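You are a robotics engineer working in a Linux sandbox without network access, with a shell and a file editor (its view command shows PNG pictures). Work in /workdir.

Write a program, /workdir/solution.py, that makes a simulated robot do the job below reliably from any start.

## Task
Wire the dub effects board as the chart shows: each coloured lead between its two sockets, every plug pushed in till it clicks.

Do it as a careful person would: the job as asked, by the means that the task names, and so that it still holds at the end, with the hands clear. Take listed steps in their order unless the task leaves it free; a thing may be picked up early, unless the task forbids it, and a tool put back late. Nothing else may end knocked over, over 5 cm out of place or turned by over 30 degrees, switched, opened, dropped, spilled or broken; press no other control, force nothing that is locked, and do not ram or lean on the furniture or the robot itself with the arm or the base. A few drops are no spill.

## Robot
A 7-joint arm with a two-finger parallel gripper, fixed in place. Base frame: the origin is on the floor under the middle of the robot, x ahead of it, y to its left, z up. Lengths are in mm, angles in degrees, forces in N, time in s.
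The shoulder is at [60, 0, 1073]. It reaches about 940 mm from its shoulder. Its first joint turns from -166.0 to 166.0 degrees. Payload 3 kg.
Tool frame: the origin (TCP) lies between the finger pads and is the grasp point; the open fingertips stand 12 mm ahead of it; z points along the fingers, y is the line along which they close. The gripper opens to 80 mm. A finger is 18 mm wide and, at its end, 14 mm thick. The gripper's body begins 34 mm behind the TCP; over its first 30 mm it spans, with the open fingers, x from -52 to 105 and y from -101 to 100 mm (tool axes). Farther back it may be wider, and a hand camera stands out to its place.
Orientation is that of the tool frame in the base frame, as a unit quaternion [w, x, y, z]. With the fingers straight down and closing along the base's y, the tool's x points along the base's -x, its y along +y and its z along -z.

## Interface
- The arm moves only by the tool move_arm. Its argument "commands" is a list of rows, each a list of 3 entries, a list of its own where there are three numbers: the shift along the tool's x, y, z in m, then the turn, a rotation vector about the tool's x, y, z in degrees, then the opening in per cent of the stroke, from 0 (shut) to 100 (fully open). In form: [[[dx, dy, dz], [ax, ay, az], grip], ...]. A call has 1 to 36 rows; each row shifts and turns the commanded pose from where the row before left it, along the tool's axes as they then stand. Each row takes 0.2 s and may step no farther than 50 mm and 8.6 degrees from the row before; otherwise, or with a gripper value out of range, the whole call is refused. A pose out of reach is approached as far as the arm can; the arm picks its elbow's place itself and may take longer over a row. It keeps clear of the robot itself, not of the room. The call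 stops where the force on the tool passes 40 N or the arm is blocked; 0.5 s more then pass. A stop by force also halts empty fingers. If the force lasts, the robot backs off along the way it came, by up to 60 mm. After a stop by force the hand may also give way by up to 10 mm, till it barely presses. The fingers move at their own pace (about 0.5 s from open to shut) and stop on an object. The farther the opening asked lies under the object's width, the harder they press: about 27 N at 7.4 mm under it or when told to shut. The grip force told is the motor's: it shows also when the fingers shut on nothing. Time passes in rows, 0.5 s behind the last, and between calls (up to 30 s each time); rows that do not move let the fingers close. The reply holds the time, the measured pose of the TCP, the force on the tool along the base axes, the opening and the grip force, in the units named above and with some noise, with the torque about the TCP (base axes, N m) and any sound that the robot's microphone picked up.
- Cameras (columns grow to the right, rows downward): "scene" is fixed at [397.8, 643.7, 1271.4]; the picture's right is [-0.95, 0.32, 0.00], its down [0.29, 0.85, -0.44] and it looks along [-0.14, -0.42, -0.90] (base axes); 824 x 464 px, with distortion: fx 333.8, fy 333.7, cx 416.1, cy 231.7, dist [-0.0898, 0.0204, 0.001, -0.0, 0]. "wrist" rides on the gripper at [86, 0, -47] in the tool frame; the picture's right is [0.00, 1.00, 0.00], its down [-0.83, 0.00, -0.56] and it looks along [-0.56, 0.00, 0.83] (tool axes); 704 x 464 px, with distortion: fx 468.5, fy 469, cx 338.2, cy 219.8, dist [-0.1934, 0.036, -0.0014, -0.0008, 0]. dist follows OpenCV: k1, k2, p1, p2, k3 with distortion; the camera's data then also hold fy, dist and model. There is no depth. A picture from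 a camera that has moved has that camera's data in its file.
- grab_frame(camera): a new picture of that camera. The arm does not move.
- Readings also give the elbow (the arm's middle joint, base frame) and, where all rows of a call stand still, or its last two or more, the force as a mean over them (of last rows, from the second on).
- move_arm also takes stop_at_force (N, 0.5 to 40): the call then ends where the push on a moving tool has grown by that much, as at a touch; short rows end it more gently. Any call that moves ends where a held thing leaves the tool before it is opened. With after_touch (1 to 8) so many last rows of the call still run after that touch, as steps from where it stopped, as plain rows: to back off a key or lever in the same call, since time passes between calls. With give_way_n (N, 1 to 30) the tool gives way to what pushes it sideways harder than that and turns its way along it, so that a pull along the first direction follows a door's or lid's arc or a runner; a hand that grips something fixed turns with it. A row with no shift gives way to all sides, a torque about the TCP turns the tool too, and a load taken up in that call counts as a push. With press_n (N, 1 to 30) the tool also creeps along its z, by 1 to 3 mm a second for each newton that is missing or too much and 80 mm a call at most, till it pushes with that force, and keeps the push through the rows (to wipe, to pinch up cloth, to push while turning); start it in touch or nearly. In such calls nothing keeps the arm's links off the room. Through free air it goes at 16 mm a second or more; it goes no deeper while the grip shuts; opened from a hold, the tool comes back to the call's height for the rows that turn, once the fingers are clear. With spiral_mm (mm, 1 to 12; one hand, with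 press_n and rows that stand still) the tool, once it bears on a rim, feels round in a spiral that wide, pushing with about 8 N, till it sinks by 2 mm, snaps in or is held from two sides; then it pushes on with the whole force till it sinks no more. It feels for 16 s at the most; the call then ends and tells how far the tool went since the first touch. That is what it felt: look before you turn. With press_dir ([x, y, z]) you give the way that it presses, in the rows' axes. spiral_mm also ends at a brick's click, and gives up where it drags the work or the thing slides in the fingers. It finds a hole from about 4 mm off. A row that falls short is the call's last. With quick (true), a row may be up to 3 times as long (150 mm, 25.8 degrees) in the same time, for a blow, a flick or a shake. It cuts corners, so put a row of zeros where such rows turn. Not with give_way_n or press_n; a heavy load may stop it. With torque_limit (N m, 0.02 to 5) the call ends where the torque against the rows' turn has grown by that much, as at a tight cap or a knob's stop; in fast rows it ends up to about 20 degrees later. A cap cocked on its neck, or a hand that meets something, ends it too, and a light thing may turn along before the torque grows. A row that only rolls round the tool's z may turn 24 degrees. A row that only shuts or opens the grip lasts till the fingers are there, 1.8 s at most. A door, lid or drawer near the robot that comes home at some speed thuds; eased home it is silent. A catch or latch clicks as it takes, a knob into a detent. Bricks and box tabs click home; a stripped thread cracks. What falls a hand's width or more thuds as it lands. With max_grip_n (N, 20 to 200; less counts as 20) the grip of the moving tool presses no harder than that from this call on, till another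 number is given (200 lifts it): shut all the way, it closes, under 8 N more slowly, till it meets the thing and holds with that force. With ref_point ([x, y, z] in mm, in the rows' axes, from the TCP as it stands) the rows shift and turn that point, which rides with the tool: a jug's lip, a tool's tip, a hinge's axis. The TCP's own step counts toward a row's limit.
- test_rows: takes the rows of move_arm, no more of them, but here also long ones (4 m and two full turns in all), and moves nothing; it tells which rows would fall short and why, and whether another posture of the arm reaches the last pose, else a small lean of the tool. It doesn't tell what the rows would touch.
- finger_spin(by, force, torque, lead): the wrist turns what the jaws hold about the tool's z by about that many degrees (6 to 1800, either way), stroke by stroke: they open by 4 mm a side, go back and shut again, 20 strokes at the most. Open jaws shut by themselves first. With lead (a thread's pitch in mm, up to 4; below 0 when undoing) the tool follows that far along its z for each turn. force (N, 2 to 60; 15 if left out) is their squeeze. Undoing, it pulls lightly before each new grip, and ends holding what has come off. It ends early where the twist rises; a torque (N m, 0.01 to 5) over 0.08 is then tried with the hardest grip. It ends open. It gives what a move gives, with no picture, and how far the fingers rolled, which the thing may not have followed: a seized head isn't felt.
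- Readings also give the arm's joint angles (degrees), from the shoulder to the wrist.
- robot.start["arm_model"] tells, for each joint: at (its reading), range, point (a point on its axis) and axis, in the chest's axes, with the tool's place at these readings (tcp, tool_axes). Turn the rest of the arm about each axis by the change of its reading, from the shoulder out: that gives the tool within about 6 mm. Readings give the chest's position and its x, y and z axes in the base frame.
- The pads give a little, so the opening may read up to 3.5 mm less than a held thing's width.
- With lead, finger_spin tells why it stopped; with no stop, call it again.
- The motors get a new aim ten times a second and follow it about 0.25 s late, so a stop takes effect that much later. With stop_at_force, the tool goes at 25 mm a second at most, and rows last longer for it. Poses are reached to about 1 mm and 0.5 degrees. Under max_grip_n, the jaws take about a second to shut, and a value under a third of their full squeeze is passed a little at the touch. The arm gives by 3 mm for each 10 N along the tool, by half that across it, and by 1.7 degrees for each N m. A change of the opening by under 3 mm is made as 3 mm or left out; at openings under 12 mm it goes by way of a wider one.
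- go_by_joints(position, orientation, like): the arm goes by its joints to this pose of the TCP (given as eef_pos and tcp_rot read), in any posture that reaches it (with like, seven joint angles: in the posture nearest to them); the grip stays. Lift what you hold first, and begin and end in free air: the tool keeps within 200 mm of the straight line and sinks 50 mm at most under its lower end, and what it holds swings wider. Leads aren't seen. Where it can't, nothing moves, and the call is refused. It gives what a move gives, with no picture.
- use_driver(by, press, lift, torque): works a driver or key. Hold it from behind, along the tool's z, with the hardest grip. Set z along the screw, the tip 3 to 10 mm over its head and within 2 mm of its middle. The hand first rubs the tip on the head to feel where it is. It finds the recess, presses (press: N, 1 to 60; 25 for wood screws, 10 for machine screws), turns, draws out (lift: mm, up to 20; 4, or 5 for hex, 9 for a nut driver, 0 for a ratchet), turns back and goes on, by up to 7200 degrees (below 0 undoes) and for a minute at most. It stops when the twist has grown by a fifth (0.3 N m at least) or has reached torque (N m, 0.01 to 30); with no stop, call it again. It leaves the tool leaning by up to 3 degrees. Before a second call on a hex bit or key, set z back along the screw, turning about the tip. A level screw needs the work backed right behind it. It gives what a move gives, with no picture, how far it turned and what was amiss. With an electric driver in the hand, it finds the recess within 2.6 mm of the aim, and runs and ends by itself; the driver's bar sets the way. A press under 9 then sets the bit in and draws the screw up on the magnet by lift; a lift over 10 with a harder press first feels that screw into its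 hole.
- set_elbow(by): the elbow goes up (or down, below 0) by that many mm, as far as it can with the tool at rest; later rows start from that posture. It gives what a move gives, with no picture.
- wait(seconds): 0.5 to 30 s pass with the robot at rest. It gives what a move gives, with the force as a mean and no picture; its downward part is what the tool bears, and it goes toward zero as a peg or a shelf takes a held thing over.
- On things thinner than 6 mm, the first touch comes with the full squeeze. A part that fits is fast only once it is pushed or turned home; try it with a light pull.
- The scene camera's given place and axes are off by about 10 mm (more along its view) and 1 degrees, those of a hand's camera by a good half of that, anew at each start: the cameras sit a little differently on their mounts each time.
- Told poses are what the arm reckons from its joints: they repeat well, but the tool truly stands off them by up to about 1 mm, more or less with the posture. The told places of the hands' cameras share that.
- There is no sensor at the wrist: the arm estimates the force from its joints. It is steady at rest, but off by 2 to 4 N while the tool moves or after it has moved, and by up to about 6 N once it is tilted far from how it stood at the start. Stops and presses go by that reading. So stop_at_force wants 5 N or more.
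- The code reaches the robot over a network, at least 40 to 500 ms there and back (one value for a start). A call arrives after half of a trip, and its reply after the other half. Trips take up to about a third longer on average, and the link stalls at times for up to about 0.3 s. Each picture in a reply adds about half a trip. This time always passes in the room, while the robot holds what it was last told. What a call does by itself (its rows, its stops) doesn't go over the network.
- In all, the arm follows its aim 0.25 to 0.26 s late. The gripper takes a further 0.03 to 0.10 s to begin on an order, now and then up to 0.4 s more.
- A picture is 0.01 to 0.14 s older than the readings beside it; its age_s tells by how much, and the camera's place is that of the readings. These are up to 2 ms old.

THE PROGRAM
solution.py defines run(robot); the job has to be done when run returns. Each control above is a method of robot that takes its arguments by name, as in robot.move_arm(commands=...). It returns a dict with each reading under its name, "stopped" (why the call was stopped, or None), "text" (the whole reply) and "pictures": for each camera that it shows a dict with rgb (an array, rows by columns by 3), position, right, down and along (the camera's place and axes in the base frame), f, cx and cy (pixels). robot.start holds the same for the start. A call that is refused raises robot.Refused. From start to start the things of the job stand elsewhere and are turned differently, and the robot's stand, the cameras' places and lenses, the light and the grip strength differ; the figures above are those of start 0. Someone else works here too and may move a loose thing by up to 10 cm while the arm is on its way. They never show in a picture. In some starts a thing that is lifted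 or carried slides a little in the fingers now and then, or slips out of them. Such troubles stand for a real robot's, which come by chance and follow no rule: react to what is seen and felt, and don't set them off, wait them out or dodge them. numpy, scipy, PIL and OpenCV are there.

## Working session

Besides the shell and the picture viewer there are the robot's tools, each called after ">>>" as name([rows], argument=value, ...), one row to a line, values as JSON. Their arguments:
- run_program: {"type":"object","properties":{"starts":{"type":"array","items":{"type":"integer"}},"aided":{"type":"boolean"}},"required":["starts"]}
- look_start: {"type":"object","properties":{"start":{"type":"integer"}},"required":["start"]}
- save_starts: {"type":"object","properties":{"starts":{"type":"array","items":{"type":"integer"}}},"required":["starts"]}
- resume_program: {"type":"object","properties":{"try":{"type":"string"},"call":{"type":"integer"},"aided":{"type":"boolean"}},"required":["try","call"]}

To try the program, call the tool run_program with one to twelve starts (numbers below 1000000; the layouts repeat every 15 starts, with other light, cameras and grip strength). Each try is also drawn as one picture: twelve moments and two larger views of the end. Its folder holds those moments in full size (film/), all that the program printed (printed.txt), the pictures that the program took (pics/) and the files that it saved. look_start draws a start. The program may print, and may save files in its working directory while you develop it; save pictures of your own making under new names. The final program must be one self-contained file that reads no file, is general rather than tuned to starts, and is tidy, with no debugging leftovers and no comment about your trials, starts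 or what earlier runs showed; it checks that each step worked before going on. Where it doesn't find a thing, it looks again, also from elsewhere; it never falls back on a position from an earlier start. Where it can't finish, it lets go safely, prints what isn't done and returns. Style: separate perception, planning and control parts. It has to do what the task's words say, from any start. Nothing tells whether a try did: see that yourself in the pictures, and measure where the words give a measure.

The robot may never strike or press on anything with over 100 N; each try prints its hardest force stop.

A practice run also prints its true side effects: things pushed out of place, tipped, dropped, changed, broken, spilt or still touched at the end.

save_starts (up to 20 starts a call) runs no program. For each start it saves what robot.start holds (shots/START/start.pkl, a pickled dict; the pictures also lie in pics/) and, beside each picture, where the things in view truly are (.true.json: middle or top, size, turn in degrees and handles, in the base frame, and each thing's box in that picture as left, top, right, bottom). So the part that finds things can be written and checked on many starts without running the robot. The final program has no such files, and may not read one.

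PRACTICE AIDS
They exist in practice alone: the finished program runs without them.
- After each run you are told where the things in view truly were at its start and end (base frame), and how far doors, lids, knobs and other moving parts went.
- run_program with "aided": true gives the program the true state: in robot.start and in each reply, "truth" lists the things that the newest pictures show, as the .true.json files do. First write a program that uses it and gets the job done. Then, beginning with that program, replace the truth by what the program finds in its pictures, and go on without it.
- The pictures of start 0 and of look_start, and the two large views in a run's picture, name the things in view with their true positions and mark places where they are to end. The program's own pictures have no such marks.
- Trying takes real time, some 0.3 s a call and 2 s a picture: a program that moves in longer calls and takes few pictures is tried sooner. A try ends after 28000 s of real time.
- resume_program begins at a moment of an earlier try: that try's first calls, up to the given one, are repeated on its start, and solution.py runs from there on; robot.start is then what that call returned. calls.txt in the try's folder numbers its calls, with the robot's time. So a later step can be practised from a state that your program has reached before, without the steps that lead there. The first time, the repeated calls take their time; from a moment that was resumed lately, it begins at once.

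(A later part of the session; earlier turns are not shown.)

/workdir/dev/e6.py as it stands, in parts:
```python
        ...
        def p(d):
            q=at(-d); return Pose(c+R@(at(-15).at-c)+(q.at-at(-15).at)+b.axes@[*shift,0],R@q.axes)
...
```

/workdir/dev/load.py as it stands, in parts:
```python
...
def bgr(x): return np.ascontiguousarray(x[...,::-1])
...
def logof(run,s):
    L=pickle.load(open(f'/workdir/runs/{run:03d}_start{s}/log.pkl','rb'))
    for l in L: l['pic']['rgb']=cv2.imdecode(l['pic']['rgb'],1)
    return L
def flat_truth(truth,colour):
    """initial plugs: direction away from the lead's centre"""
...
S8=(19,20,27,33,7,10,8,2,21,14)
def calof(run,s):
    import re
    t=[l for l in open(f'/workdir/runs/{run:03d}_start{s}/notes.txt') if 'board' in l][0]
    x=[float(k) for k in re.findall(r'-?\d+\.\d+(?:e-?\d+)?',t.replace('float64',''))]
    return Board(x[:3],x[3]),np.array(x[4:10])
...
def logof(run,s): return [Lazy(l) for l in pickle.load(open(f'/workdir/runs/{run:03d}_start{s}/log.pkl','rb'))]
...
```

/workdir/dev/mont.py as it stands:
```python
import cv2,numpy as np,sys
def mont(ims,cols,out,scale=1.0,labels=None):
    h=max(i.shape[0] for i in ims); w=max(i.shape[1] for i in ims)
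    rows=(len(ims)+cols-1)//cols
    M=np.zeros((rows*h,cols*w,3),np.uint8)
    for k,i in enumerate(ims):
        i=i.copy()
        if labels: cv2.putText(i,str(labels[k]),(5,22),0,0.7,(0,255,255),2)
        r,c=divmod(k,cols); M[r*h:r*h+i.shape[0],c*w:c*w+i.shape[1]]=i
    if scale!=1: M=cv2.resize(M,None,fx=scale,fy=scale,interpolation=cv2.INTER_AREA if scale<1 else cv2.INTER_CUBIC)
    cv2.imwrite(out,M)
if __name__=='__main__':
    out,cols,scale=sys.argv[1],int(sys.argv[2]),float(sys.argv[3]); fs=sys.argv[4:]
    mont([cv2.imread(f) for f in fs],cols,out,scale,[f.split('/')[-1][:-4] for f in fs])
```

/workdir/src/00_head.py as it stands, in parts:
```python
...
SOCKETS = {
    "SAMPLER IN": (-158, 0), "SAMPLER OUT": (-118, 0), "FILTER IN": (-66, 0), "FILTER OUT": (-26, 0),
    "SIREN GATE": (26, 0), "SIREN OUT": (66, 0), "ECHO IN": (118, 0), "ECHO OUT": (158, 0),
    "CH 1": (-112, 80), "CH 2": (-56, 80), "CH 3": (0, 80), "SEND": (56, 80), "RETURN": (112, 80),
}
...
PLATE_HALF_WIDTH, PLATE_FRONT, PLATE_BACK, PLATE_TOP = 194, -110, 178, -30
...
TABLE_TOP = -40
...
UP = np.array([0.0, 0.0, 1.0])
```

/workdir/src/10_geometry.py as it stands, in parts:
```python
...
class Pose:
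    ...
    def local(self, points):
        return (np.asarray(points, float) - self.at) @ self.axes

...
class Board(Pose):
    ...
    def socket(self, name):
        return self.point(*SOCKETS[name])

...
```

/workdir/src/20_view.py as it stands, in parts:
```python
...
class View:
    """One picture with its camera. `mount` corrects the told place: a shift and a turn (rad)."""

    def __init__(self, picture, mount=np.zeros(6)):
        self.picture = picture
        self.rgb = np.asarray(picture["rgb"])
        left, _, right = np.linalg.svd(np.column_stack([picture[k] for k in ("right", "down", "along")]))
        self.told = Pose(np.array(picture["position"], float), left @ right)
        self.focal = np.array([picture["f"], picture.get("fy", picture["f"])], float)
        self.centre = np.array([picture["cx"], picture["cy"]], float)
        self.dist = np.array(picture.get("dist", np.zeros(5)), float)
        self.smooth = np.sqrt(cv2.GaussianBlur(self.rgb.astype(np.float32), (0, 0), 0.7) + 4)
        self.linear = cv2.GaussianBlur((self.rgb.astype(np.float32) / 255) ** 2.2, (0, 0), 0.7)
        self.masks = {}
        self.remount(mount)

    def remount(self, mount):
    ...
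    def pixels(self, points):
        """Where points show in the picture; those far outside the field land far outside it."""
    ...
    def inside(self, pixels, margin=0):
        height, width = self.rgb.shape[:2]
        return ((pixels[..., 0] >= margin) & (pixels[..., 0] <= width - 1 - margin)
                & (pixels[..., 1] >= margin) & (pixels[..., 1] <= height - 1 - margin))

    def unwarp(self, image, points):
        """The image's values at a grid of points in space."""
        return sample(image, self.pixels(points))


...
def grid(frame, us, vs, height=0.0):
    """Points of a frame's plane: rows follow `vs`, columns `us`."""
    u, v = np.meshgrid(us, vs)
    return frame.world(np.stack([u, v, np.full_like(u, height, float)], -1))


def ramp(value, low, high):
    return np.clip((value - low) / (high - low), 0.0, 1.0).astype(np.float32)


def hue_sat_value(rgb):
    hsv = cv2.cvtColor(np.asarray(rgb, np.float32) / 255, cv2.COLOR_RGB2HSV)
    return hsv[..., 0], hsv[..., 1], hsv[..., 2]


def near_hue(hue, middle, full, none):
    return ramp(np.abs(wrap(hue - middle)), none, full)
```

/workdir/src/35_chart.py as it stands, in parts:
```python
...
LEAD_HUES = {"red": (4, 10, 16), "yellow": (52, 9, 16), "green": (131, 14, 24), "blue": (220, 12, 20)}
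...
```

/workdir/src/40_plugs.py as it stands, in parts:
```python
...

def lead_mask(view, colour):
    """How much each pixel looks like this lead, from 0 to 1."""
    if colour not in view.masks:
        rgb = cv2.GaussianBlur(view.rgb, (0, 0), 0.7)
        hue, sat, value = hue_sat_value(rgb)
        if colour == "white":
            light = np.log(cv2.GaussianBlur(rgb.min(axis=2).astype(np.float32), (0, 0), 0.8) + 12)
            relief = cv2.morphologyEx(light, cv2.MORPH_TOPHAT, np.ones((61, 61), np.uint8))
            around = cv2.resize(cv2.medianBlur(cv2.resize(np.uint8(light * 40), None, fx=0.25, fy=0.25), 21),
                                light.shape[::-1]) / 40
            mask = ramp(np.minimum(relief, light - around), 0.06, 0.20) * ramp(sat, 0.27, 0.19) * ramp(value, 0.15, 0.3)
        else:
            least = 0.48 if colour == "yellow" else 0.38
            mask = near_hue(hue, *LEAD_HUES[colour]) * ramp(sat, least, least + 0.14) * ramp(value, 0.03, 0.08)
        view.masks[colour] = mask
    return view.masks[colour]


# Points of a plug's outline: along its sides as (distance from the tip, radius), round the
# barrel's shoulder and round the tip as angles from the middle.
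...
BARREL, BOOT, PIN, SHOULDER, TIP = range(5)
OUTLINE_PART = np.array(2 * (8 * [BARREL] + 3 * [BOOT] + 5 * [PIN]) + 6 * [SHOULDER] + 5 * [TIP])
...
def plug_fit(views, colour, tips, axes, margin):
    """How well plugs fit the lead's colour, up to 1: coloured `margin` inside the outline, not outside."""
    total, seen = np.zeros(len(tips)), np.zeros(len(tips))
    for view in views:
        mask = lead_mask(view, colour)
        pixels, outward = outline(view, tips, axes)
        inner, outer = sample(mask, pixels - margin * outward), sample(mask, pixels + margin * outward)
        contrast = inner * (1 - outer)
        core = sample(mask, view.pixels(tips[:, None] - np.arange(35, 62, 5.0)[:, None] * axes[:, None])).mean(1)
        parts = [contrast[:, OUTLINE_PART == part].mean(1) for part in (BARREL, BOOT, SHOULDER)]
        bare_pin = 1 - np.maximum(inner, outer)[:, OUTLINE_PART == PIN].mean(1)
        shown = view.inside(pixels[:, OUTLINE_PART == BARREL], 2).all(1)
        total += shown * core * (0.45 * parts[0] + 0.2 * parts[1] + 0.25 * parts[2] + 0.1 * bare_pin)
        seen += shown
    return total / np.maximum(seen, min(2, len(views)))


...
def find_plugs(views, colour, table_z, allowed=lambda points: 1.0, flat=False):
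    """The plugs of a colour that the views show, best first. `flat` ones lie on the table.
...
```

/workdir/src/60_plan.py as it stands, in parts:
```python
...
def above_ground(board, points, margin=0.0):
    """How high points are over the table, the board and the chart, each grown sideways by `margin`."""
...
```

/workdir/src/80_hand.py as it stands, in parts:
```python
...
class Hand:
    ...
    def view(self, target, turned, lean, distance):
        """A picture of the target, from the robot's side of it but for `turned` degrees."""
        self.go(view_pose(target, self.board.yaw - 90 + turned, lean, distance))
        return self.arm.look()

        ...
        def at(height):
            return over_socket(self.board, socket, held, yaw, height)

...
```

```bash
cd /workdir && for s in 0 19; do echo "-- $s"; awk '/lay_out t/{f=1; print} f&&/plug_in/{print} f&&/look_round/{print; f=0}' runs/011_start$s/notes.txt | cut -c1-170 | sed 's/ F(.*//' | head -60; done
```

```text
-- 0
[45] lay_out t84 at(-118,-1,135)
[56] plug_in SAMPLER OUT yaw0 t100 at(-112,1,27)
[64] look_round red (-308,0,0) ['(-310,-12,-25)h134d-12s1.00'] T:(-119,1,10)t1 (-311,-11,-27)t102
[178] lay_out t343 at(119,1,135)
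[189] plug_in ECHO IN yaw-180 t358 at(112,1,27)
[198] look_round blue (308,0,0) ['(276,27,-25)h-22d-1s0.96'] T:(277,30,-31)t81 (118,0,9)t1
[286] lay_out t574 at(-112,80,136)
[297] plug_in CH 1 yaw-45 t591 at(-108,76,28)
[306] look_round yellow (-302,80,0) ['(-219,122,-26)h-161d16s0.93'] T:(-112,81,9)t1 (-219,122,-26)t73
[404] lay_out t814 at(158,0,134)
[422] SETBACK insert/plug_in/push_home the plug didn't click t844 at(158,13,26)
[446] look_round white (235,-10,-40) ['(215,-40,-27)h-56d-5s0.92', '(245,-90,-28)h-103d-14s0.76'] T:(216,-41,-31)t83 (244,-89,-32)t90
[553] lay_out t1136 at(-56,79,136)
[567] plug_in CH 2 yaw45 t1160 at(-53,85,27)
[575] look_round green (-246,130,0) ['(-190,116,-21)h108d16s0.89'] T:(-56,80,9)t1 (-189,116,-21)t74
[702] SETBACK lay_out the plug's way was blocked t1426 at(-290,126,351)
[718] look_round yellow (-235,-10,-40) ['(-228,-3,-33)h-36d-5s0.95', '(-295,10,-33)h-3d-4s0.88'] T:(-228,-3,-33)t90 (-296,11,-33)t90
[740] lay_out t1502 at(-111,80,136)
[751] plug_in CH 1 yaw120 t1521 at(-115,86,26)
[761] look_round yellow (-302,40,0) [] T:(-112,80,9)t1 (-112,60,9)t81
[1011] lay_out t2085 at(-56,80,135)
[1024] plug_in CH 2 yaw90 t2105 at(-56,81,27)
[1033] look_round green (-246,130,0) ['(-210,103,-32)h70d1s0.86'] T:(-56,81,9)t1 (-210,104,-32)t90
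[1053] lay_out t2181 at(-56,79,133)
[1063] plug_in CH 2 yaw45 t2199 at(-55,82,26)
[1072] look_round green (-246,80,0) ['(-166,88,-17)h67d15s0.91'] T:(-56,80,9)t1 (-166,88,-19)t76
[1107] lay_out t2317 at(-56,79,135)
[1121] plug_in CH 2 yaw-15 t2342 at(-53,79,26)
[1130] look_round green (-246,80,0) ['(-211,87,-32)h69d0s1.00'] T:(-56,81,9)t1 (-211,88,-33)t90
[1137] lay_out t2389 at(-56,80,135)
[1149] plug_in CH 2 yaw-15 t2406 at(-55,81,27)
[1157] look_round green (-246,130,0) ['(-64,132,10)h41d10s0.88'] T:(-56,81,10)t1 (-63,133,9)t80
[1193] lay_out t2505 at(-56,78,135)
[1204] plug_in CH 2 yaw-45 t2521 at(-55,80,29)
[1240] look_round yellow (-235,-30,-40) ['(-232,-69,-26)h-31d-16s0.90'] T:(-112,80,9)t1 (-231,-68,-33)t90
[1489] lay_out t3104 at(-56,81,135)
[1501] plug_in CH 2 yaw15 t3121 at(-59,80,31)
[1510] look_round green (-246,80,0) ['(-193,53,-21)h-48d4s0.73'] T:(-56,81,9)t1 (-192,52,-23)t83
[1536] lay_out t3208 at(-55,80,135)
[1548] plug_in CH 2 yaw-45 t3226 at(-55,79,28)
[1556] look_round green (-246,40,0) ['(-163,175,-24)h101d11s0.80'] T:(-56,81,10)t1 (-162,177,-25)t79
[1563] lay_out t3269 at(-57,80,136)
[1575] plug_in CH 2 yaw0 t3290 at(-56,81,28)
[1583] look_round green (-246,80,0) ['(-166,55,-3)h-156d42s0.88'] T:(-56,81,9)t1 (-165,55,-4)t48
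[1674] lay_out t3521 at(-57,78,133)
[1685] plug_in CH 2 yaw-15 t3540 at(-57,80,29)
[1693] look_round green (-246,80,0) ['(-99,116,12)h-88d-7s0.67'] T:(-56,80,10)t1 (-99,117,10)t96
-- 19
[69] lay_out t124 at(-118,-1,136)
[80] plug_in SAMPLER OUT yaw0 t139 at(-112,0,26)
[89] look_round red (-308,50,0) ['(-320,58,-27)h173d13s1.00'] T:(-319,58,-26)t76 (-119,1,10)t1
[206] lay_out t380 at(118,0,134)
[217] plug_in ECHO IN yaw-180 t395 at(109,0,31)
[225] look_round blue (308,50,0) ['(266,-2,-31)h39d8s1.00'] T:(267,-2,-31)t81 (118,0,9)t1
[314] lay_out t592 at(157,0,135)
[334] look_round white (235,-50,-40) ['(219,-84,-20)h-22d26s1.00', '(285,-82,-31)h-59d-4s0.89', '(50,-39,1)h132d57s0.68'] T:(219,-84,-20)t62 (285,-82,-32)t89
[358] lay_out t686 at(158,1,135)
[370] plug_in ECHO OUT yaw-180 t707 at(155,1,28)
[378] look_round white (348,-40,0) ['(276,-63,-28)h-6d-9s0.99', '(148,-47,10)h-31d-47s0.50'] T:(158,0,9)t1 (276,-62,-31)t81
[486] lay_out t960 at(155,1,133)
[496] plug_in ECHO OUT yaw-150 t977 at(158,1,28)
[504] look_round white (348,-40,0) ['(221,-11,-26)h38d-21s0.87', '(275,193,4)h-11d-6s0.54'] T:(158,0,9)t0 (219,-8,-32)t86
[511] lay_out t1020 at(158,1,135)
[524] plug_in ECHO OUT yaw-180 t1038 at(159,1,29)
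[532] look_round yellow (386,-1,-32) ['(347,-11,-32)h-83d-2s0.91', '(387,-8,-32)h-85d-4s0.90'] T:(347,-11,-33)t90 (386,-8,-33)t90
[555] lay_out t1107 at(-112,81,136)
[566] plug_in CH 1 yaw0 t1123 at(-105,81,28)
[574] look_round yellow (-302,80,0) ['(-229,24,-33)h-126d5s1.00'] T:(-112,81,9)t1 (-230,24,-32)t88
[611] lay_out t1224 at(-111,81,136)
[621] plug_in CH 1 yaw0 t1245 at(-114,81,35)
[629] look_round yellow (-302,40,0) ['(-288,137,-34)h154d-2s0.98'] T:(-112,81,9)t1 (-288,135,-32)t90
[636] lay_out t1290 at(-112,80,135)
[648] plug_in CH 1 yaw0 t1306 at(-113,81,33)
[656] look_round yellow (-302,80,0) ['(-233,187,-32)h158d3s0.98'] T:(-112,81,10)t0 (-233,188,-32)t86
[661] SETBACK lay_out the plug's way was blocked t1343 at(-290,125,350)
[678] look_round yellow (-235,-10,-40) ['(-206,102,-31)h78d0s0.98', '(-236,-5,-34)h-114d7s0.92'] T:(-235,-5,-32)t88 (-205,104,-32)t90
[749] SETBACK lay_out the plug's way was blocked t1512 at(-297,119,348)
[759] look_round yellow (-235,-10,-40) ['(-247,12,-30)h-175d2s1.00', '(-232,86,-34)h-36d1s0.97'] T:(-231,85,-32)t90 (-249,14,-32)t88
[781] lay_out t1578 at(-111,80,134)
[801] look_round yellow (-235,-50,-40) ['(-223,-104,-29)h-72d-3s1.00', '(-248,-18,-33)h43d-1s0.82'] T:(-248,-18,-32)t90 (-223,-105,-29)t98
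[856] lay_out t1732 at(-56,79,135)
[868] plug_in CH 2 yaw15 t1749 at(-47,83,23)
[876] look_round green (-246,80,0) ['(-258,30,-33)h-139d2s0.99'] T:(-258,30,-32)t88 (-56,80,9)t1
[969] lay_out t1961 at(159,0,136)
[982] plug_in ECHO OUT yaw-120 t1982 at(158,2,25)
[991] look_round white (348,50,0) ['(272,208,1)h4d-2s0.59', '(266,125,81)h-45d-40s0.54'] T:(158,0,9)t1 (115,-114,-24)t85
[1009] lay_out t2044 at(158,1,135)
[1026] SETBACK insert/plug_in/push_home the plug didn't click t2068 at(158,0,25)
[1049] look_round white (235,-10,-40) ['(248,-55,-31)h20d8s1.00', '(240,38,-29)h120d0s0.77'] T:(249,25,-32)t84 (248,-55,-31)t81
[1106] lay_out t2237 at(157,1,135)
[1116] plug_in ECHO OUT yaw-15 t2258 at(161,-1,24)
[1124] look_round white (348,0,0) ['(161,55,-12)h75d25s0.75', '(144,-43,5)h167d47s0.72'] T:(158,0,9)t0 (161,55,-13)t65
[1144] lay_out t2330 at(157,2,135)
[1166] look_round white (235,-10,-40) ['(234,-19,-27)h166d-13s0.93', '(291,50,-31)h-143d-3s0.69', '(142,-44,10)h51d72s0.65'] T:(290,50,-32)t90 (234,-18,-32)t90
[1241] SETBACK lay_out the plug's way was blocked t2531 at(-296,119,350)
[1251] look_round yellow (-235,-10,-40) ['(-359,35,-33)h-163d-1s0.95', '(-257,26,-32)h-25d8s0.90'] T:(-256,26,-31)t81 (-359,35,-32)t90
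[1274] lay_out t2603 at(-111,81,135)
[1290] SETBACK insert/plug_in/push_home the plug didn't click t2629 at(-107,84,29)
[1301] plug_in CH 1 yaw120 t2652 at(-116,86,25)
[1311] look_round yellow (-302,40,0) ['(-196,85,-22)h-23d-42s0.77'] T:(-195,86,-24)t100 (-111,80,9)t0
[1318] lay_out t2701 at(-112,81,135)
[1332] plug_in CH 1 yaw0 t2724 at(-107,81,24)
[1340] look_round yellow (-302,80,0) ['(-205,0,-32)h-78d14s0.89'] T:(-205,0,-31)t81 (-111,80,9)t0
[1345] SETBACK lay_out the plug's way was blocked t2760 at(-290,126,350)
[1361] look_round yellow (-260,-10,-40) ['(-324,-76,-34)h-43d5s0.91', '(-275,-9,-31)h22d8s0.70'] T:(-325,-77,-32)t90 (-275,-9,-31)t81
[1383] lay_out t2835 at(-111,79,135)
[1394] plug_in CH 1 yaw-15 t2850 at(-103,78,34)
[1406] look_round yellow (-302,40,0) ['(-179,43,75)h31d75s0.59'] T:(-112,81,12)t0 (-159,125,-24)t90
```

```bash
cd /workdir && cat tmp/t18.py; cat tmp/t9.py | head -40; python3 - <<'E'
exec(open('/workdir/dev/load.py').read())
from collections import Counter
for run,ss in((8,(19,)),(10,(0,7)),(11,(0,19))):
    for s in ss:
        L=logof(run,s); print(run,s,len(L),Counter((l['tag'].split('/')[-1],l.get('cam')) for l in L))
E
```

```text
exec(open('/workdir/dev/load.py').read())
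ims=[]
def add(v,c,half):
    px=np.int32(v.pixels(c)); x,y=np.clip(px,half,[704-half,464-half]); sl=np.s_[y-half:y+half,x-half:x+half]
    f=cv2.GaussianBlur(v.rgb.astype(np.float32),(0,0),1.0)+6; ch=np.log(f[...,2]/f[...,0]); ch-=np.median(ch)
    col=[bgr(v.rgb)[sl],cv2.cvtColor(np.uint8(np.clip(ch*600+80,0,255)),8)[sl],cv2.cvtColor(np.uint8(lead_mask(v,'white')*255),8)[sl]]
    ims.append(np.vstack([cv2.resize(k,(250,250),interpolation=cv2.INTER_CUBIC) for k in col]))
L=logof(11,0); b,m=calof(11,0)
for call,half in((351,60),(355,100),(357,130),(444,70)):
    l=min(L,key=lambda l:abs(l['call']-call)); t=[t for t in l['truth'] if t['name']=='white plug'][0]; add(View(l['pic'],m),t['centre'],half)
cal=pickle.load(open('tmp/cal8.pkl','rb'))
for s in (19,33,27):
    l=[l for l in logof(8,s) if l['tag']=='leads'][3]; t=[t for t in l['truth'] if t['name']=='white plug'][0]; add(View(l['pic'],cal[s][2]),t['centre'],65)
mont(ims,7,'tmp/a.png',1)
exec(open('/workdir/dev/load.py').read())
import time
cal=pickle.load(open('tmp/cal8.pkl','rb'))
for s in S8:
    L=[l for l in logof(8,s) if l['tag']=='leads']; at,yaw,m=cal[s]; b=Board(at,yaw)
    V=[View(l['pic'],m) for l in L]
    for c in COLOURS:
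        k=(0,1) if c in('blue','yellow') else (2,3,4)
        T=max((flat_truth(L[i]['truth'],c) for i in k),key=len)
        o=f'{s} {c:6s}'
        for flat,vs in((True,[V[k[0]]]),(False,[V[i] for i in k])):
            t=time.time(); P=find_plugs(vs,c,b.table_z,flat=flat); t=time.time()-t
            o+=f' | {t:.1f}s'
            for p in P:
                q=min(T,key=lambda q:np.linalg.norm(q.middle-p.middle)); e=p.middle-q.middle
                o+=f' [{p.score:.2f} e{np.linalg.norm(e):.1f} z{e[2]:.1f} a{angle_between(p.axis,q.axis):.0f}]'
        print(o)
8 19 11 Counter({('board', 'wrist'): 5, ('leads', 'wrist'): 5, ('chart', 'wrist'): 1})
10 0 139 Counter({('above', 'wrist'): 10, ('near', 'wrist'): 10, ('around', 'wrist'): 10, ('picked', 'wrist'): 10, ('bywall', 'scene'): 10, ('free', 'wrist'): 10, ('pivoted', 'wrist'): 9, ('over', 'wrist'): 9, ('over', 'scene'): 9, ('home', 'wrist'): 9, ('seated', 'wrist'): 9, ('left', 'scene'): 9, ('board', 'wrist'): 5, ('leads', 'wrist'): 5, ('high', 'scene'): 5, ('laid', 'scene'): 5, ('rim', 'wrist'): 3, ('end', 'wrist'): 2})
10 7 143 Counter({('above', 'wrist'): 10, ('near', 'wrist'): 10, ('around', 'wrist'): 10, ('picked', 'wrist'): 10, ('bywall', 'scene'): 10, ('pivoted', 'wrist'): 10, ('over', 'wrist'): 10, ('over', 'scene'): 10, ('home', 'wrist'): 10, ('seated', 'wrist'): 10, ('left', 'scene'): 10, ('free', 'wrist'): 10, ('board', 'wrist'): 5, ('leads', 'wrist'): 5, ('high', 'scene'): 5, ('laid', 'scene'): 5, ('end', 'wrist'): 2, ('rim', 'wrist'): 1})
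11 0 526 Counter({('measure_grip', 'wrist'): 165, ('hover', 'wrist'): 138, ('look_round', 'wrist'): 136, ('inspect', 'wrist'): 57, ('release', 'wrist'): 20, ('find_board', 'wrist'): 5, ('find_wiring', 'wrist'): 2, ('find_leads', 'wrist'): 2, ('find_board', 'scene'): 1})
11 19 665 Counter({('measure_grip', 'wrist'): 245, ('hover', 'wrist'): 173, ('look_round', 'wrist'): 158, ('inspect', 'wrist'): 60, ('release', 'wrist'): 19, ('find_board', 'wrist'): 5, ('find_wiring', 'wrist'): 2, ('find_leads', 'wrist'): 2, ('find_board', 'scene'): 1})
```

```bash
cd /workdir && cat > tmp/t19.py <<'E'
exec(open('/workdir/dev/load.py').read())
cal=pickle.load(open('tmp/cal8.pkl','rb'))
def st(x):
    x=np.array(x,float)+6; c=np.log(x[:,2]/x[:,0]); g=np.log(x[:,1]/np.sqrt(x[:,0]*x[:,2])); return f"{_i(np.median(x,0)-6)} c{np.median(c):+.2f}±{np.std(c):.3f} g{np.median(g):+.2f}"
_i=lambda x:'('+','.join(str(int(k)) for k in x)+')'
for s in S8:
    L=logof(8,s); at,yaw,m=cal[s]; b=Board(at,yaw)
    l=[l for l in L if l['tag']=='leads'][3]; v=View(l['pic'],m); f=cv2.GaussianBlur(v.rgb.astype(np.float32),(0,0),0.8)
    P=flat_truth(l['truth'],'white'); w=np.concatenate([v.unwarp(f,p.at(np.arange(34,60,1.))+UP*3) for p in P])
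    t=v.unwarp(f,grid(b,np.arange(-500,-210,9.),np.arange(-100,150,9.),-40).reshape(-1,3)); t=t[t.min(1)>0]
    l=[l for l in L if l['tag']=='board'][0]; v=View(l['pic'],m); f2=cv2.GaussianBlur(v.rgb.astype(np.float32),(0,0),0.8)
    sm=v.unwarp(f2,grid(b,np.arange(-170,-150,2.),np.arange(-80,-55,2.),0).reshape(-1,3)); mx=v.unwarp(f2,grid(b,np.arange(-40,-20,2.),np.arange(60,100,2.),0).reshape(-1,3))
    t2=v.unwarp(f2,grid(b,np.arange(-190,190,9.),np.arange(-125,-115,3.),-40).reshape(-1,3))
    print(s,'white',st(w),'table',st(t),'| table',st(t2)[:22],'sampler',st(sm),'mixer',st(mx))
E
python3 tmp/t19.py
```

```text
19 white (175,172,159) c-0.09±0.019 g+0.03 table (138,127,100) c-0.30±0.211 g+0.07 | table (106,97,74) c-0.32±0.0 sampler (185,180,155) c-0.17±0.003 g+0.06 mixer (63,67,64) c+0.02±0.009 g+0.05
20 white (251,251,227) c-0.10±0.016 g+0.05 table (188,176,136) c-0.31±0.215 g+0.09 | table (147,136,105) c-0.31±0 sampler (254,254,227) c-0.11±0.008 g+0.06 mixer (82,89,84) c+0.01±0.007 g+0.06
27 white (252,254,254) c+0.01±0.003 g+0.00 table (221,230,199) c-0.10±0.213 g+0.09 | table (162,168,143) c-0.11±0 sampler (252,254,254) c+0.01±0.003 g+0.00 mixer (98,117,121) c+0.20±0.007 g+0.07
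33 white (253,254,254) c+0.00±0.002 g+0.00 table (212,219,194) c-0.09±0.173 g+0.08 | table (160,165,144) c-0.09±0 sampler (254,254,254) c-0.00±0.002 g+0.00 mixer (94,113,120) c+0.23±0.010 g+0.06
7 white (254,254,244) c-0.04±0.013 g+0.02 table (198,187,148) c-0.28±0.219 g+0.08 | table (133,124,98) c-0.29±0. sampler (244,242,209) c-0.15±0.002 g+0.07 mixer (83,90,87) c+0.04±0.007 g+0.05
10 white (253,254,230) c-0.09±0.016 g+0.05 table (186,177,138) c-0.28±0.232 g+0.09 | table (157,149,116) c-0.28±0 sampler (236,236,201) c-0.16±0.002 g+0.08 mixer (75,83,79) c+0.04±0.007 g+0.07
8 white (243,236,220) c-0.10±0.009 g+0.02 table (198,184,142) c-0.31±0.215 g+0.09 | table (147,137,104) c-0.33±0 sampler (235,227,200) c-0.16±0.005 g+0.04 mixer (84,91,84) c-0.00±0.008 g+0.07
2 white (207,208,179) c-0.14±0.004 g+0.07 table (168,158,118) c-0.33±0.224 g+0.11 | table (127,119,87) c-0.35±0. sampler (220,218,179) c-0.20±0.002 g+0.09 mixer (74,81,73) c-0.01±0.008 g+0.09
21 white (203,204,187) c-0.08±0.010 g+0.05 table (157,151,119) c-0.26±0.213 g+0.09 | table (143,137,107) c-0.27±0 sampler (233,235,201) c-0.14±0.002 g+0.08 mixer (80,90,86) c+0.06±0.007 g+0.07
14 white (229,241,227) c-0.01±0.002 g+0.06 table (176,175,144) c-0.18±0.207 g+0.08 | table (120,119,97) c-0.19±0. sampler (214,223,200) c-0.07±0.002 g+0.07 mixer (75,86,87) c+0.14±0.007 g+0.06
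```

```bash
cd /workdir && python3 - <<'E'
p='src/20_view.py'; s=open(p).read()
s=s.replace('''    """One picture with its camera. `mount` corrects the told place: a shift and a turn (rad)."""

    def __init__(self, picture, mount=np.zeros(6)):
        self.picture = picture
        self.rgb''','''    """One picture with its camera.

    `mount` corrects the told place by a shift and a turn (rad); `table` is the table's colour.
    """

    def __init__(self, picture, mount=np.zeros(6), table=None):
        self.table = table
        self.rgb''')
open(p,'w').write(s)
p='src/30_board.py'; s=open(p).read()
s=s.rstrip()+'''


def table_colour(views, board):
    """The colour in which the camera shows the table beside the board."""
    beside = PLATE_HALF_WIDTH + np.arange(15, 120, 4.0)
    points = grid(board, np.r_[-beside, beside], np.arange(-60, 160, 4.0), TABLE_TOP)
    return np.median(np.concatenate([view.unwarp(view.rgb, points)[view.inside(view.pixels(points), 2)] for view in views]), axis=0)

'''
open(p,'w').write(s)
p='src/40_plugs.py'; s=open(p).read()
a=s.index('        rgb = cv2.GaussianBlur(view.rgb'); b=s.index('        view.masks[colour] = mask')
s=s[:a]+'''        if colour == "white":       # less yellow than the table, in the light as in the shade
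            rgb = cv2.GaussianBlur(view.rgb.astype(np.float32), (0, 0), 0.9)
            red, green, blue = np.moveaxis(np.log((rgb + 4) / (view.table + 4)), 2, 0)
            neutral = ramp(blue - red, 0.06, 0.14) * ramp(blue - red, 0.31, 0.25) * ramp(np.abs(green - (red + blue) / 2 + 0.04), 0.12, 0.07)
            mask = np.maximum(neutral * ramp(green, -1.0, -0.6), ramp(rgb.min(axis=2), 232, 246))
        else:
            hue, sat, value = hue_sat_value(cv2.GaussianBlur(view.rgb, (0, 0), 0.7))
            least = 0.48 if colour == "yellow" else 0.38
            mask = near_hue(hue, *LEAD_HUES[colour]) * ramp(sat, least, least + 0.14) * ramp(value, 0.03, 0.08)
'''+s[b:]
open(p,'w').write(s)
E
cat >> dev/load.py <<'E'
_cal8=None
def camof(run,s,L=None):
    """board, mount, table colour"""
    global _cal8
    L=L or logof(run,s)
    if run==8:
        _cal8=_cal8 or pickle.load(open('/workdir/tmp/cal8.pkl','rb')); at,yaw,m=_cal8[s]; b=Board(at,yaw)
    else: b,m=calof(run,s)
    return b,m,table_colour([View(l['pic'],m) for l in L if l['tag'].endswith('board') and l['cam']=='wrist'][:5],b)
E
cat > tmp/t18.py <<'E'
exec(open('/workdir/dev/load.py').read())
ims=[]
def add(v,c,half):
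    px=np.int32(v.pixels(c)); x,y=np.clip(px,half,[704-half,464-half]); sl=np.s_[y-half:y+half,x-half:x+half]
    col=[bgr(v.rgb)[sl],cv2.cvtColor(np.uint8(lead_mask(v,'white')*255),8)[sl]]
    ims.append(np.vstack([cv2.resize(k,(250,250),interpolation=cv2.INTER_CUBIC) for k in col]))
L=logof(11,0); b,m,T=camof(11,0,L); print(T)
for call,half in((351,60),(355,100),(357,130),(444,170),(408,200)):
    l=min(L,key=lambda l:abs(l['call']-call)); t=[t for t in l['truth'] if t['name']=='white plug'][0]; add(View(l['pic'],m,T),t['centre'],half)
L=logof(11,19); b,m,T=camof(11,19,L); print(T)
for call,half in((334,160),(378,120),(1124,220)):
    l=min(L,key=lambda l:abs(l['call']-call)); t=[t for t in l['truth'] if t['name']=='white plug'][0]; add(View(l['pic'],m,T),t['centre'],half)
for s in (19,33,27,20,2,14):
    L=logof(8,s); b,m,T=camof(8,s,L); print(T)
    l=[l for l in L if l['tag']=='leads'][3]; t=[t for t in l['truth'] if t['name']=='white plug'][0]; add(View(l['pic'],m,T),t['centre'],65)
mont(ims,7,'tmp/a.png',1)
E
python3 tmp/t18.py
```

```text
[150. 133. 110.]
[107.  94.  77.]
[106.  93.  76.]
[145. 145. 131.]
[175. 164. 143.]
[180. 136. 111.]
[123. 109.  81.]
[116. 111.  92.]
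```

View /workdir/tmp/a.png

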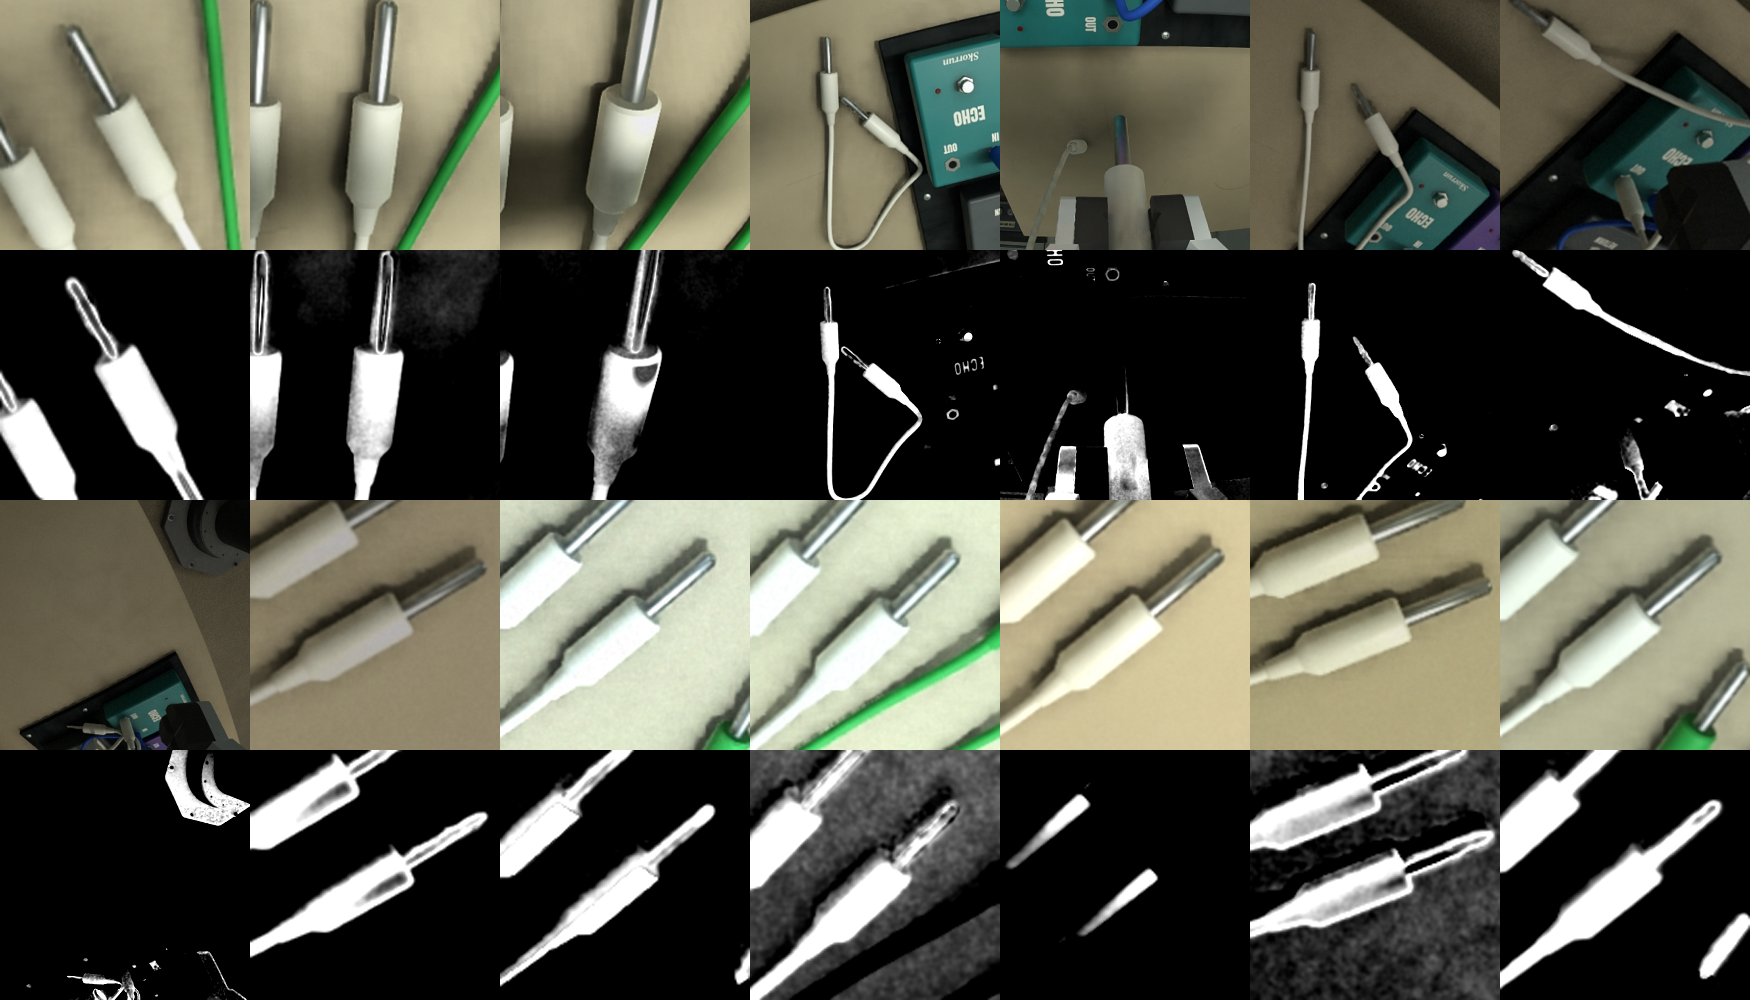

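```bash
cd /workdir && python3 - <<'E'
p='src/20_view.py'; s=open(p).read()
s=s.rstrip()+'''


def tint_of(rgb):
    """How blue and how green colours are, whatever their brightness."""
    red, green, blue = np.moveaxis(np.log(np.asarray(rgb, np.float32) + 2), -1, 0)
    return np.stack([blue - red, green - (red + blue) / 2], -1)

'''
open(p,'w').write(s)
p='src/30_board.py'; s=open(p).read()
a=s.index('def table_colour')
s=s[:a]+'''def table_colour(views, board):
    """The colour in which the camera shows the table: the commonest one beside the board."""
    beside = PLATE_HALF_WIDTH + np.arange(15, 120, 8.0)
    points = grid(board, np.r_[-beside, beside], np.arange(-60, 160, 8.0), TABLE_TOP)
    colours = np.concatenate([view.unwarp(cv2.blur(view.rgb, (5, 5)), points)[view.inside(view.pixels(points), 4)] for view in views])
    alike = cdist(tint_of(colours), tint_of(colours)) < 0.025
    return colours[alike[np.argmax(alike @ colours[:, 1].astype(float))]].mean(axis=0)

'''
open(p,'w').write(s)
p='src/40_plugs.py'; s=open(p).read()
a=s.index('def lead_mask'); b=s.index('# Points of a plug')
s=s[:a]+'''def whiteness(view):
    """White plastic is less yellow than the table, in the light as in the shade."""
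    rgb = cv2.GaussianBlur(view.rgb.astype(np.float32), (0, 0), 0.9)
    tint = tint_of(rgb) - tint_of(view.table)
    table = tint[np.linalg.norm(tint, axis=2) < 0.06]
    blue, green = np.moveaxis(tint - (np.median(table, axis=0) if len(table) > 2000 else 0), 2, 0)
    light = rgb[..., 1] / view.table[1]
    neutral = ramp(blue, 0.05, 0.12) * ramp(np.abs(green + 0.04), 0.12, 0.07) * ramp(light, 0.3, 0.45)
    return np.maximum(neutral * ramp(blue - 0.08 * ramp(light, 0.7, 1.0), 0.31, 0.25), ramp(rgb.min(axis=2), 232, 246))


def lead_mask(view, colour):
    """How much each pixel looks like this lead, from 0 to 1."""
    if colour not in view.masks and colour == "white":
        view.masks[colour] = whiteness(view)
    elif colour not in view.masks:
        hue, sat, value = hue_sat_value(cv2.GaussianBlur(view.rgb, (0, 0), 0.7))
        least = 0.48 if colour == "yellow" else 0.38
        view.masks[colour] = near_hue(hue, *LEAD_HUES[colour]) * ramp(sat, least, least + 0.14) * ramp(value, 0.03, 0.08)
    return view.masks[colour]


'''+s[b:]
open(p,'w').write(s)
E
python3 tmp/t18.py
```

```text
[170.54 161.96 130.11]
[122.16 112.16  87.7 ]
[124.85 114.62  89.76]
[164.41 169.87 148.49]
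[181.36 188.5  161.25]
[170.93 159.36 122.82]
[146.19 136.78 101.37]
[133.84 132.46 108.65]
```

View /workdir/tmp/a.png

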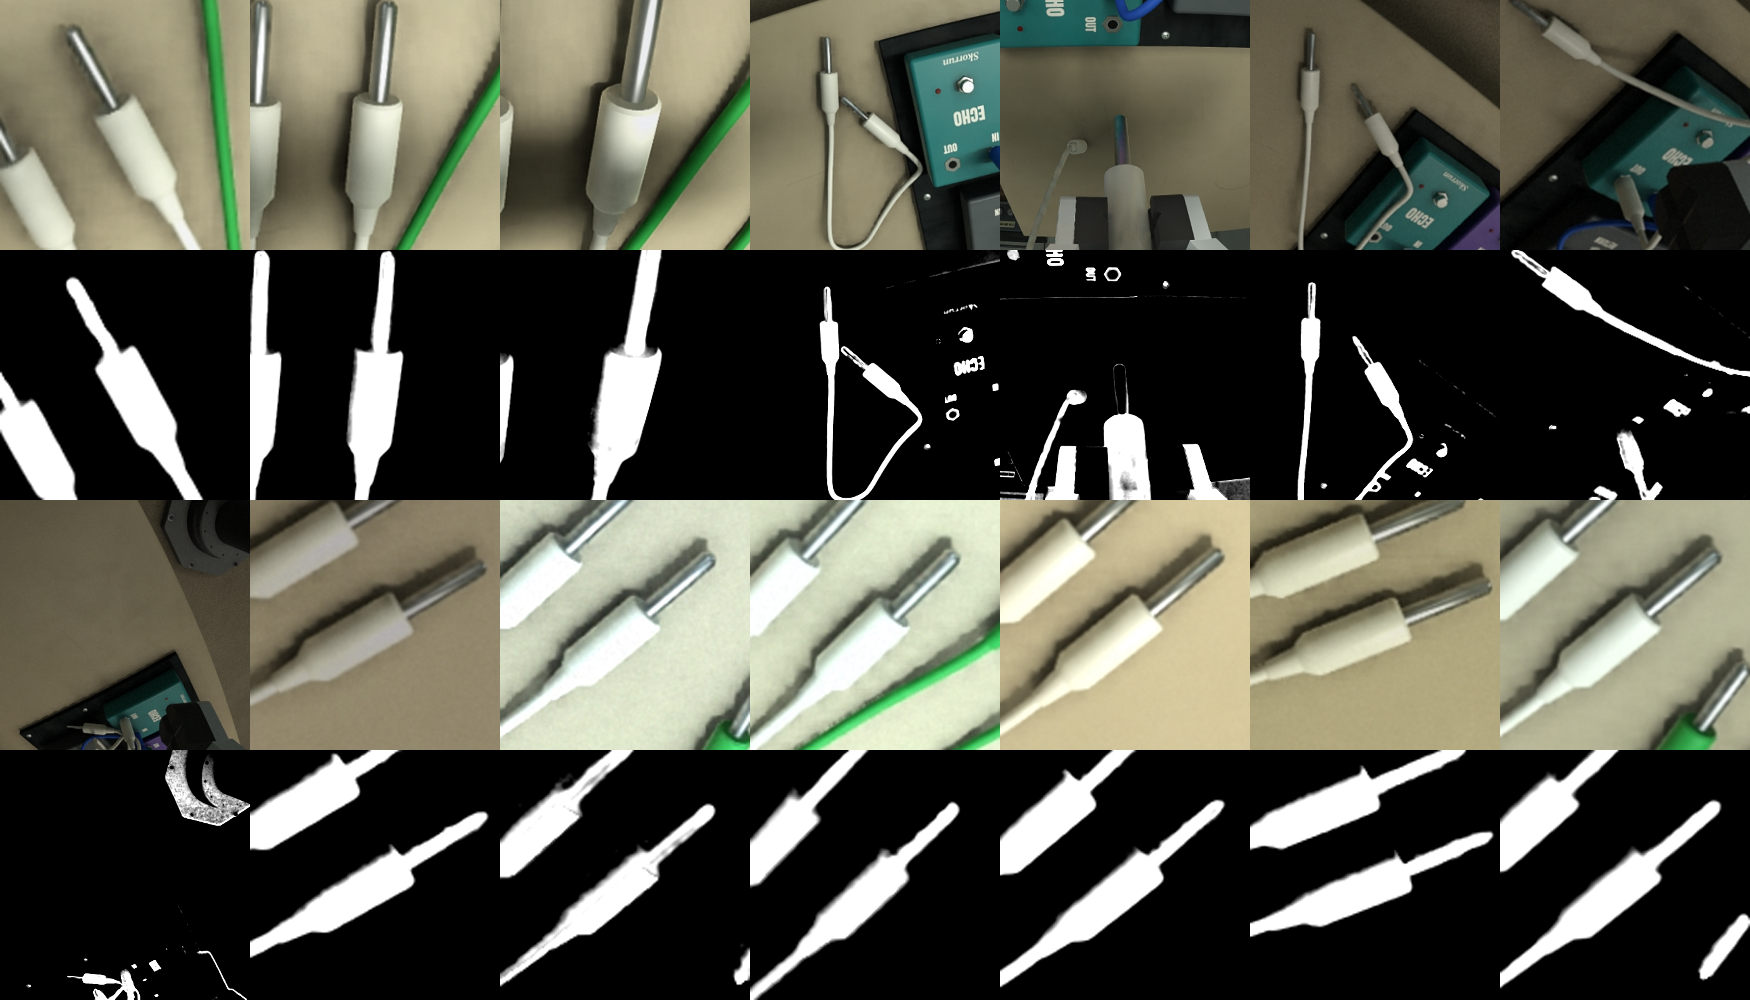

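```bash
cd /workdir && cat > tmp/t20.py <<'E'
exec(open('/workdir/dev/load.py').read())
import re
# cache the rough finder's output for look_round pairs
s=int(sys.argv[1]); L=logof(11,s); b,m,T=camof(11,s,L); out=[]
idx=[i for i,l in enumerate(L) if l['tag'].endswith('look_round')]
pairs=[(i,j) for i,j in zip(idx,idx[1:]) if j==i+1 and L[j]['call']-L[i]['call'] in(2,3)]
used=set(); 
for i,j in pairs:
    if i in used: continue
    used|={i,j}; c=L[i]['colour']; V=[View(L[k]['pic'],m,T) for k in(i,j)]
    ts=[t for t in L[j]['truth'] if t['name']==c+' plug']; ts+=[t for t in L[i]['truth'] if t['name']==c+' plug' and all(np.linalg.norm(np.subtract(t['centre'],q['centre']))>5 for q in ts)]
    sock=np.array([b.socket(k) for k in SOCKETS])
    def possible(p): return (above_ground(b,p)>4.5)&(np.linalg.norm(p[...,None,:2]-sock[:,:2],axis=-1).min(-1)>11)
    P=[p for p in find_plugs(V,c,b.table_z,possible) if possible(p.middle)]
    ts=[t for t in ts if possible(np.array(t['centre'],float))]
    out.append((i,j,c,[(p.tip,p.axis,p.score) for p in P],ts))
    o=f"{L[j]['call']} {c}"
    for t in ts:
        d=[np.linalg.norm(p.at(39)-t['centre']) for p in P]
        o+=f" | MISS{b.local(t['centre']).round()}" if not d or min(d)>6 else f" | {P[np.argmin(d)].score:.2f} e{min(d):.1f}"
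    o+=''.join(f" FP{p.score:.2f}{b.local(p.at(39)).round()}" for p in P if all(np.linalg.norm(p.at(39)-t['centre'])>6 for t in ts))
    if c=='white' or 'MISS' in o or 'FP' in o: print(o,flush=True)
pickle.dump(out,open(f'tmp/rough{s}.pkl','wb'))
E
python3 - <<'E'
p='/workdir/src/40_plugs.py'; s=open(p).read()
s=s.replace('''        bare_pin = 1 - np.maximum(inner, outer)[:, OUTLINE_PART == PIN].mean(1)
''','''        spill = outer if colour == "white" else np.maximum(inner, outer)        # bare metal passes for white
        bare_pin = 1 - spill[:, (OUTLINE_PART == PIN) | (OUTLINE_PART == TIP)].mean(1)
''').replace("0.25 * parts[2] + 0.1 * bare_pin","0.2 * parts[2] + 0.15 * bare_pin")
open(p,'w').write(s)
E
export OMP_NUM_THREADS=1; (python3 tmp/t20.py 0 > tmp/o0.txt &  python3 tmp/t20.py 19 > tmp/o19.txt; wait); cut -c1-200 tmp/o0.txt tmp/o19.txt
```

```text
344 white | 0.99 e2.6 | 0.99 e2.7
353 white | 0.99 e2.5 | 0.99 e2.7
362 white | 0.95 e3.2 | 0.98 e3.4
379 white | 1.00 e2.3 | 0.98 e2.9
446 white | 0.96 e1.7 | 0.97 e2.5
459 white | 0.98 e3.0 | 0.99 e1.5
482 white | 0.97 e2.2 | 0.99 e1.4
492 white | 0.96 e1.9 | 1.00 e1.4
502 white | 0.96 e1.8 | 1.00 e2.1
512 white | 0.95 e2.0 | 0.97 e2.0
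630 green | 0.99 e2.3 FP0.68[-66.  67.  40.]
697 yellow | 0.83 e2.2 FP0.59[-180.   43.   -9.]
761 yellow | MISS[-112.   60.    9.]
835 white | 0.97 e1.9 | 1.00 e1.3
844 white | 0.94 e1.6 | 1.00 e1.5
853 white | 0.97 e2.1 | 1.00 e2.3
862 white | 1.00 e2.1 | 1.00 e0.8
871 white | 0.95 e1.9 | 1.00 e1.4
893 white | 0.99 e1.2 | 1.00 e1.2
902 white | 0.86 e1.1 | 0.93 e1.8
911 white | 0.96 e1.2 | 0.97 e0.9
935 white | 0.97 e3.1 | 0.95 e1.3
957 white | 1.00 e4.3 | 0.93 e5.5
1004 green | 0.93 e1.7 FP0.55[-63.  68.  43.] FP0.54[-65.  61.  48.]
1157 green | 0.90 e2.8 FP0.58[-43.  87.  47.]
1329 white | 0.91 e1.8 | 0.91 e2.8
1338 white | 0.91 e1.9 | 0.93 e2.9
1347 white | 0.89 e0.7 | 0.91 e2.8
1371 white | 0.95 e2.6 | 1.00 e2.0
1380 white | 0.98 e4.1 | 1.00 e2.8
1404 white | 1.00 e1.9 | 1.00 e1.6
1413 white | 0.96 e2.5 | 1.00 e2.4
1422 white | 0.91 e1.9 | 0.97 e2.5
1431 white | 0.98 e1.7 | 1.00 e2.0
1453 white | 0.85 e2.8 | 0.86 e1.5 FP0.60[249.  75. -10.]
1482 green | 0.89 e2.2 FP0.66[-165.   61.  -10.]
1529 green | 0.90 e2.2 FP0.57[-210.   16.  -24.]
1667 green | MISS[-170.   57.  -16.] FP0.56[-174.   76.   -7.]
1693 green | 0.70 e1.9 FP0.60[-98. 143.   3.]
265 white | 1.00 e1.8 | 1.00 e2.5 FP0.51[-173.   -2.   13.]
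289 white | 0.94 e3.4 | 0.98 e1.7
334 white | 1.00 e1.5 | 1.00 e1.4
378 white | 1.00 e3.7
387 white | 1.00 e3.6
413 white | 1.00 e1.8
422 white | 1.00 e3.3
446 white | 0.98 e1.0
479 white | 0.83 e2.4 FP0.60[204. -10.  81.]
504 white | 0.96 e4.5
656 yellow FP0.97[-234.  186.  -31.]
678 yellow | 0.92 e1.0 | 0.97 e3.1 FP0.57[-222.   34.  -33.]
707 yellow | 0.90 e0.3 | 1.00 e1.3 FP0.54[-228.   10.  -34.]
920 white | 0.95 e1.9
962 white | 0.59 e2.3
991 white | MISS[ 115. -114.  -24.]
998 white | MISS[ 115. -114.  -24.]
1002 white | MISS[ 115. -114.  -24.] FP0.61[ 126. -113.  -15.] FP0.60[ 162. -109.   14.]
1049 white | MISS[249.  25. -32.] | 1.00 e2.0 FP0.79[240.  39. -28.]
1071 white | 0.93 e1.1 | 1.00 e1.7 FP0.58[272. 206.  -5.]
1080 white | 0.95 e2.4 | 1.00 e2.4
1124 white | 1.00 e1.3
1137 white | MISS[161.  55. -13.] FP0.51[163.  39.   7.]
1166 white | MISS[290.  50. -32.] | 1.00 e2.9 FP0.82[303.  59. -31.]
1190 yellow | 0.99 e1.3 | 1.00 e5.7 FP0.66[-282. -106.  -29.]
1251 yellow | 0.90 e0.9 | 0.96 e2.6 FP0.56[-301.   21.    4.] FP0.53[-282.   38.  -32.]
1311 yellow | MISS[-195.   86.  -24.] FP0.77[-196.   82.  -19.]
1361 yellow | 0.93 e1.5 | 0.70 e3.7 FP0.62[-307.  -27.  -28.]
1406 yellow | MISS[-159.  125.  -24.] FP0.61[-180.   41.   76.] FP0.59[-160.   96.  -15.]
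1414 yellow | 0.62 e2.0 FP0.62[-158.   92.  -18.] FP0.59[-138.   52.   59.]
1526 red | 0.93 e1.3 FP0.67[-196.  108.  -18.]
1617 red | MISS[-105.   34.   82.] | 0.98 e1.0 FP0.67[-109.   28.   75.]
1647 red | 1.00 e0.3 | 0.73 e1.3 FP0.61[-133.    9.   40.]
1719 red | 0.89 e1.5 | 0.75 e2.0 FP0.65[-252.   87.  -32.]
1766 white | MISS[207. 108. -33.] | 1.00 e1.5 FP0.82[204. 125. -31.]
1775 white | MISS[205. 108. -33.] | 0.99 e1.0 FP0.86[203. 123. -31.]
1821 white | MISS[92.  4.  5.]
1828 white | MISS[92.  4.  5.] FP0.56[100.  29.  16.]
1832 white | MISS[92.  4.  5.] FP0.57[92. 25.  8.]
1847 white | 0.82 e2.0
1876 white | 0.89 e1.1 | 0.83 e1.3
1886 white | 0.88 e0.8 | 0.81 e1.8 FP0.71[202.  -7. -15.] FP0.63[210.  -2.  -9.]
1896 white | 0.95 e2.7 | 0.82 e2.6
1906 white | 0.90 e1.5 | 0.81 e2.0 FP0.63[206.  -3. -16.]
1930 white | 0.80 e0.9 | 0.92 e0.9 FP0.58[253.  79.  23.]
1986 yellow | MISS[-219.  -30.  -16.] FP0.64[-225.  -26.  -11.]
1993 yellow | MISS[-219.  -30.  -16.] FP0.65[-225.  -31.   -2.] FP0.62[-115.   73.   50.]
2017 yellow | MISS[-221.   77.  -18.] FP0.53[-220.   88.  -14.] FP0.51[-230.   72.  -22.]
2027 yellow | MISS[-221.   77.  -18.] FP0.57[-227.   67.  -11.] FP0.53[-231.   69.  -21.]
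2045 yellow | 0.66 e5.3 FP0.52[-202.   74.    0.]
2063 yellow | 0.73 e1.6 FP0.56[-202.  -19.   -7.]
2120 yellow | MISS[-242.   18.  -20.] FP0.65[-238.   14.  -28.] FP0.61[-266.   42.   -9.]
```

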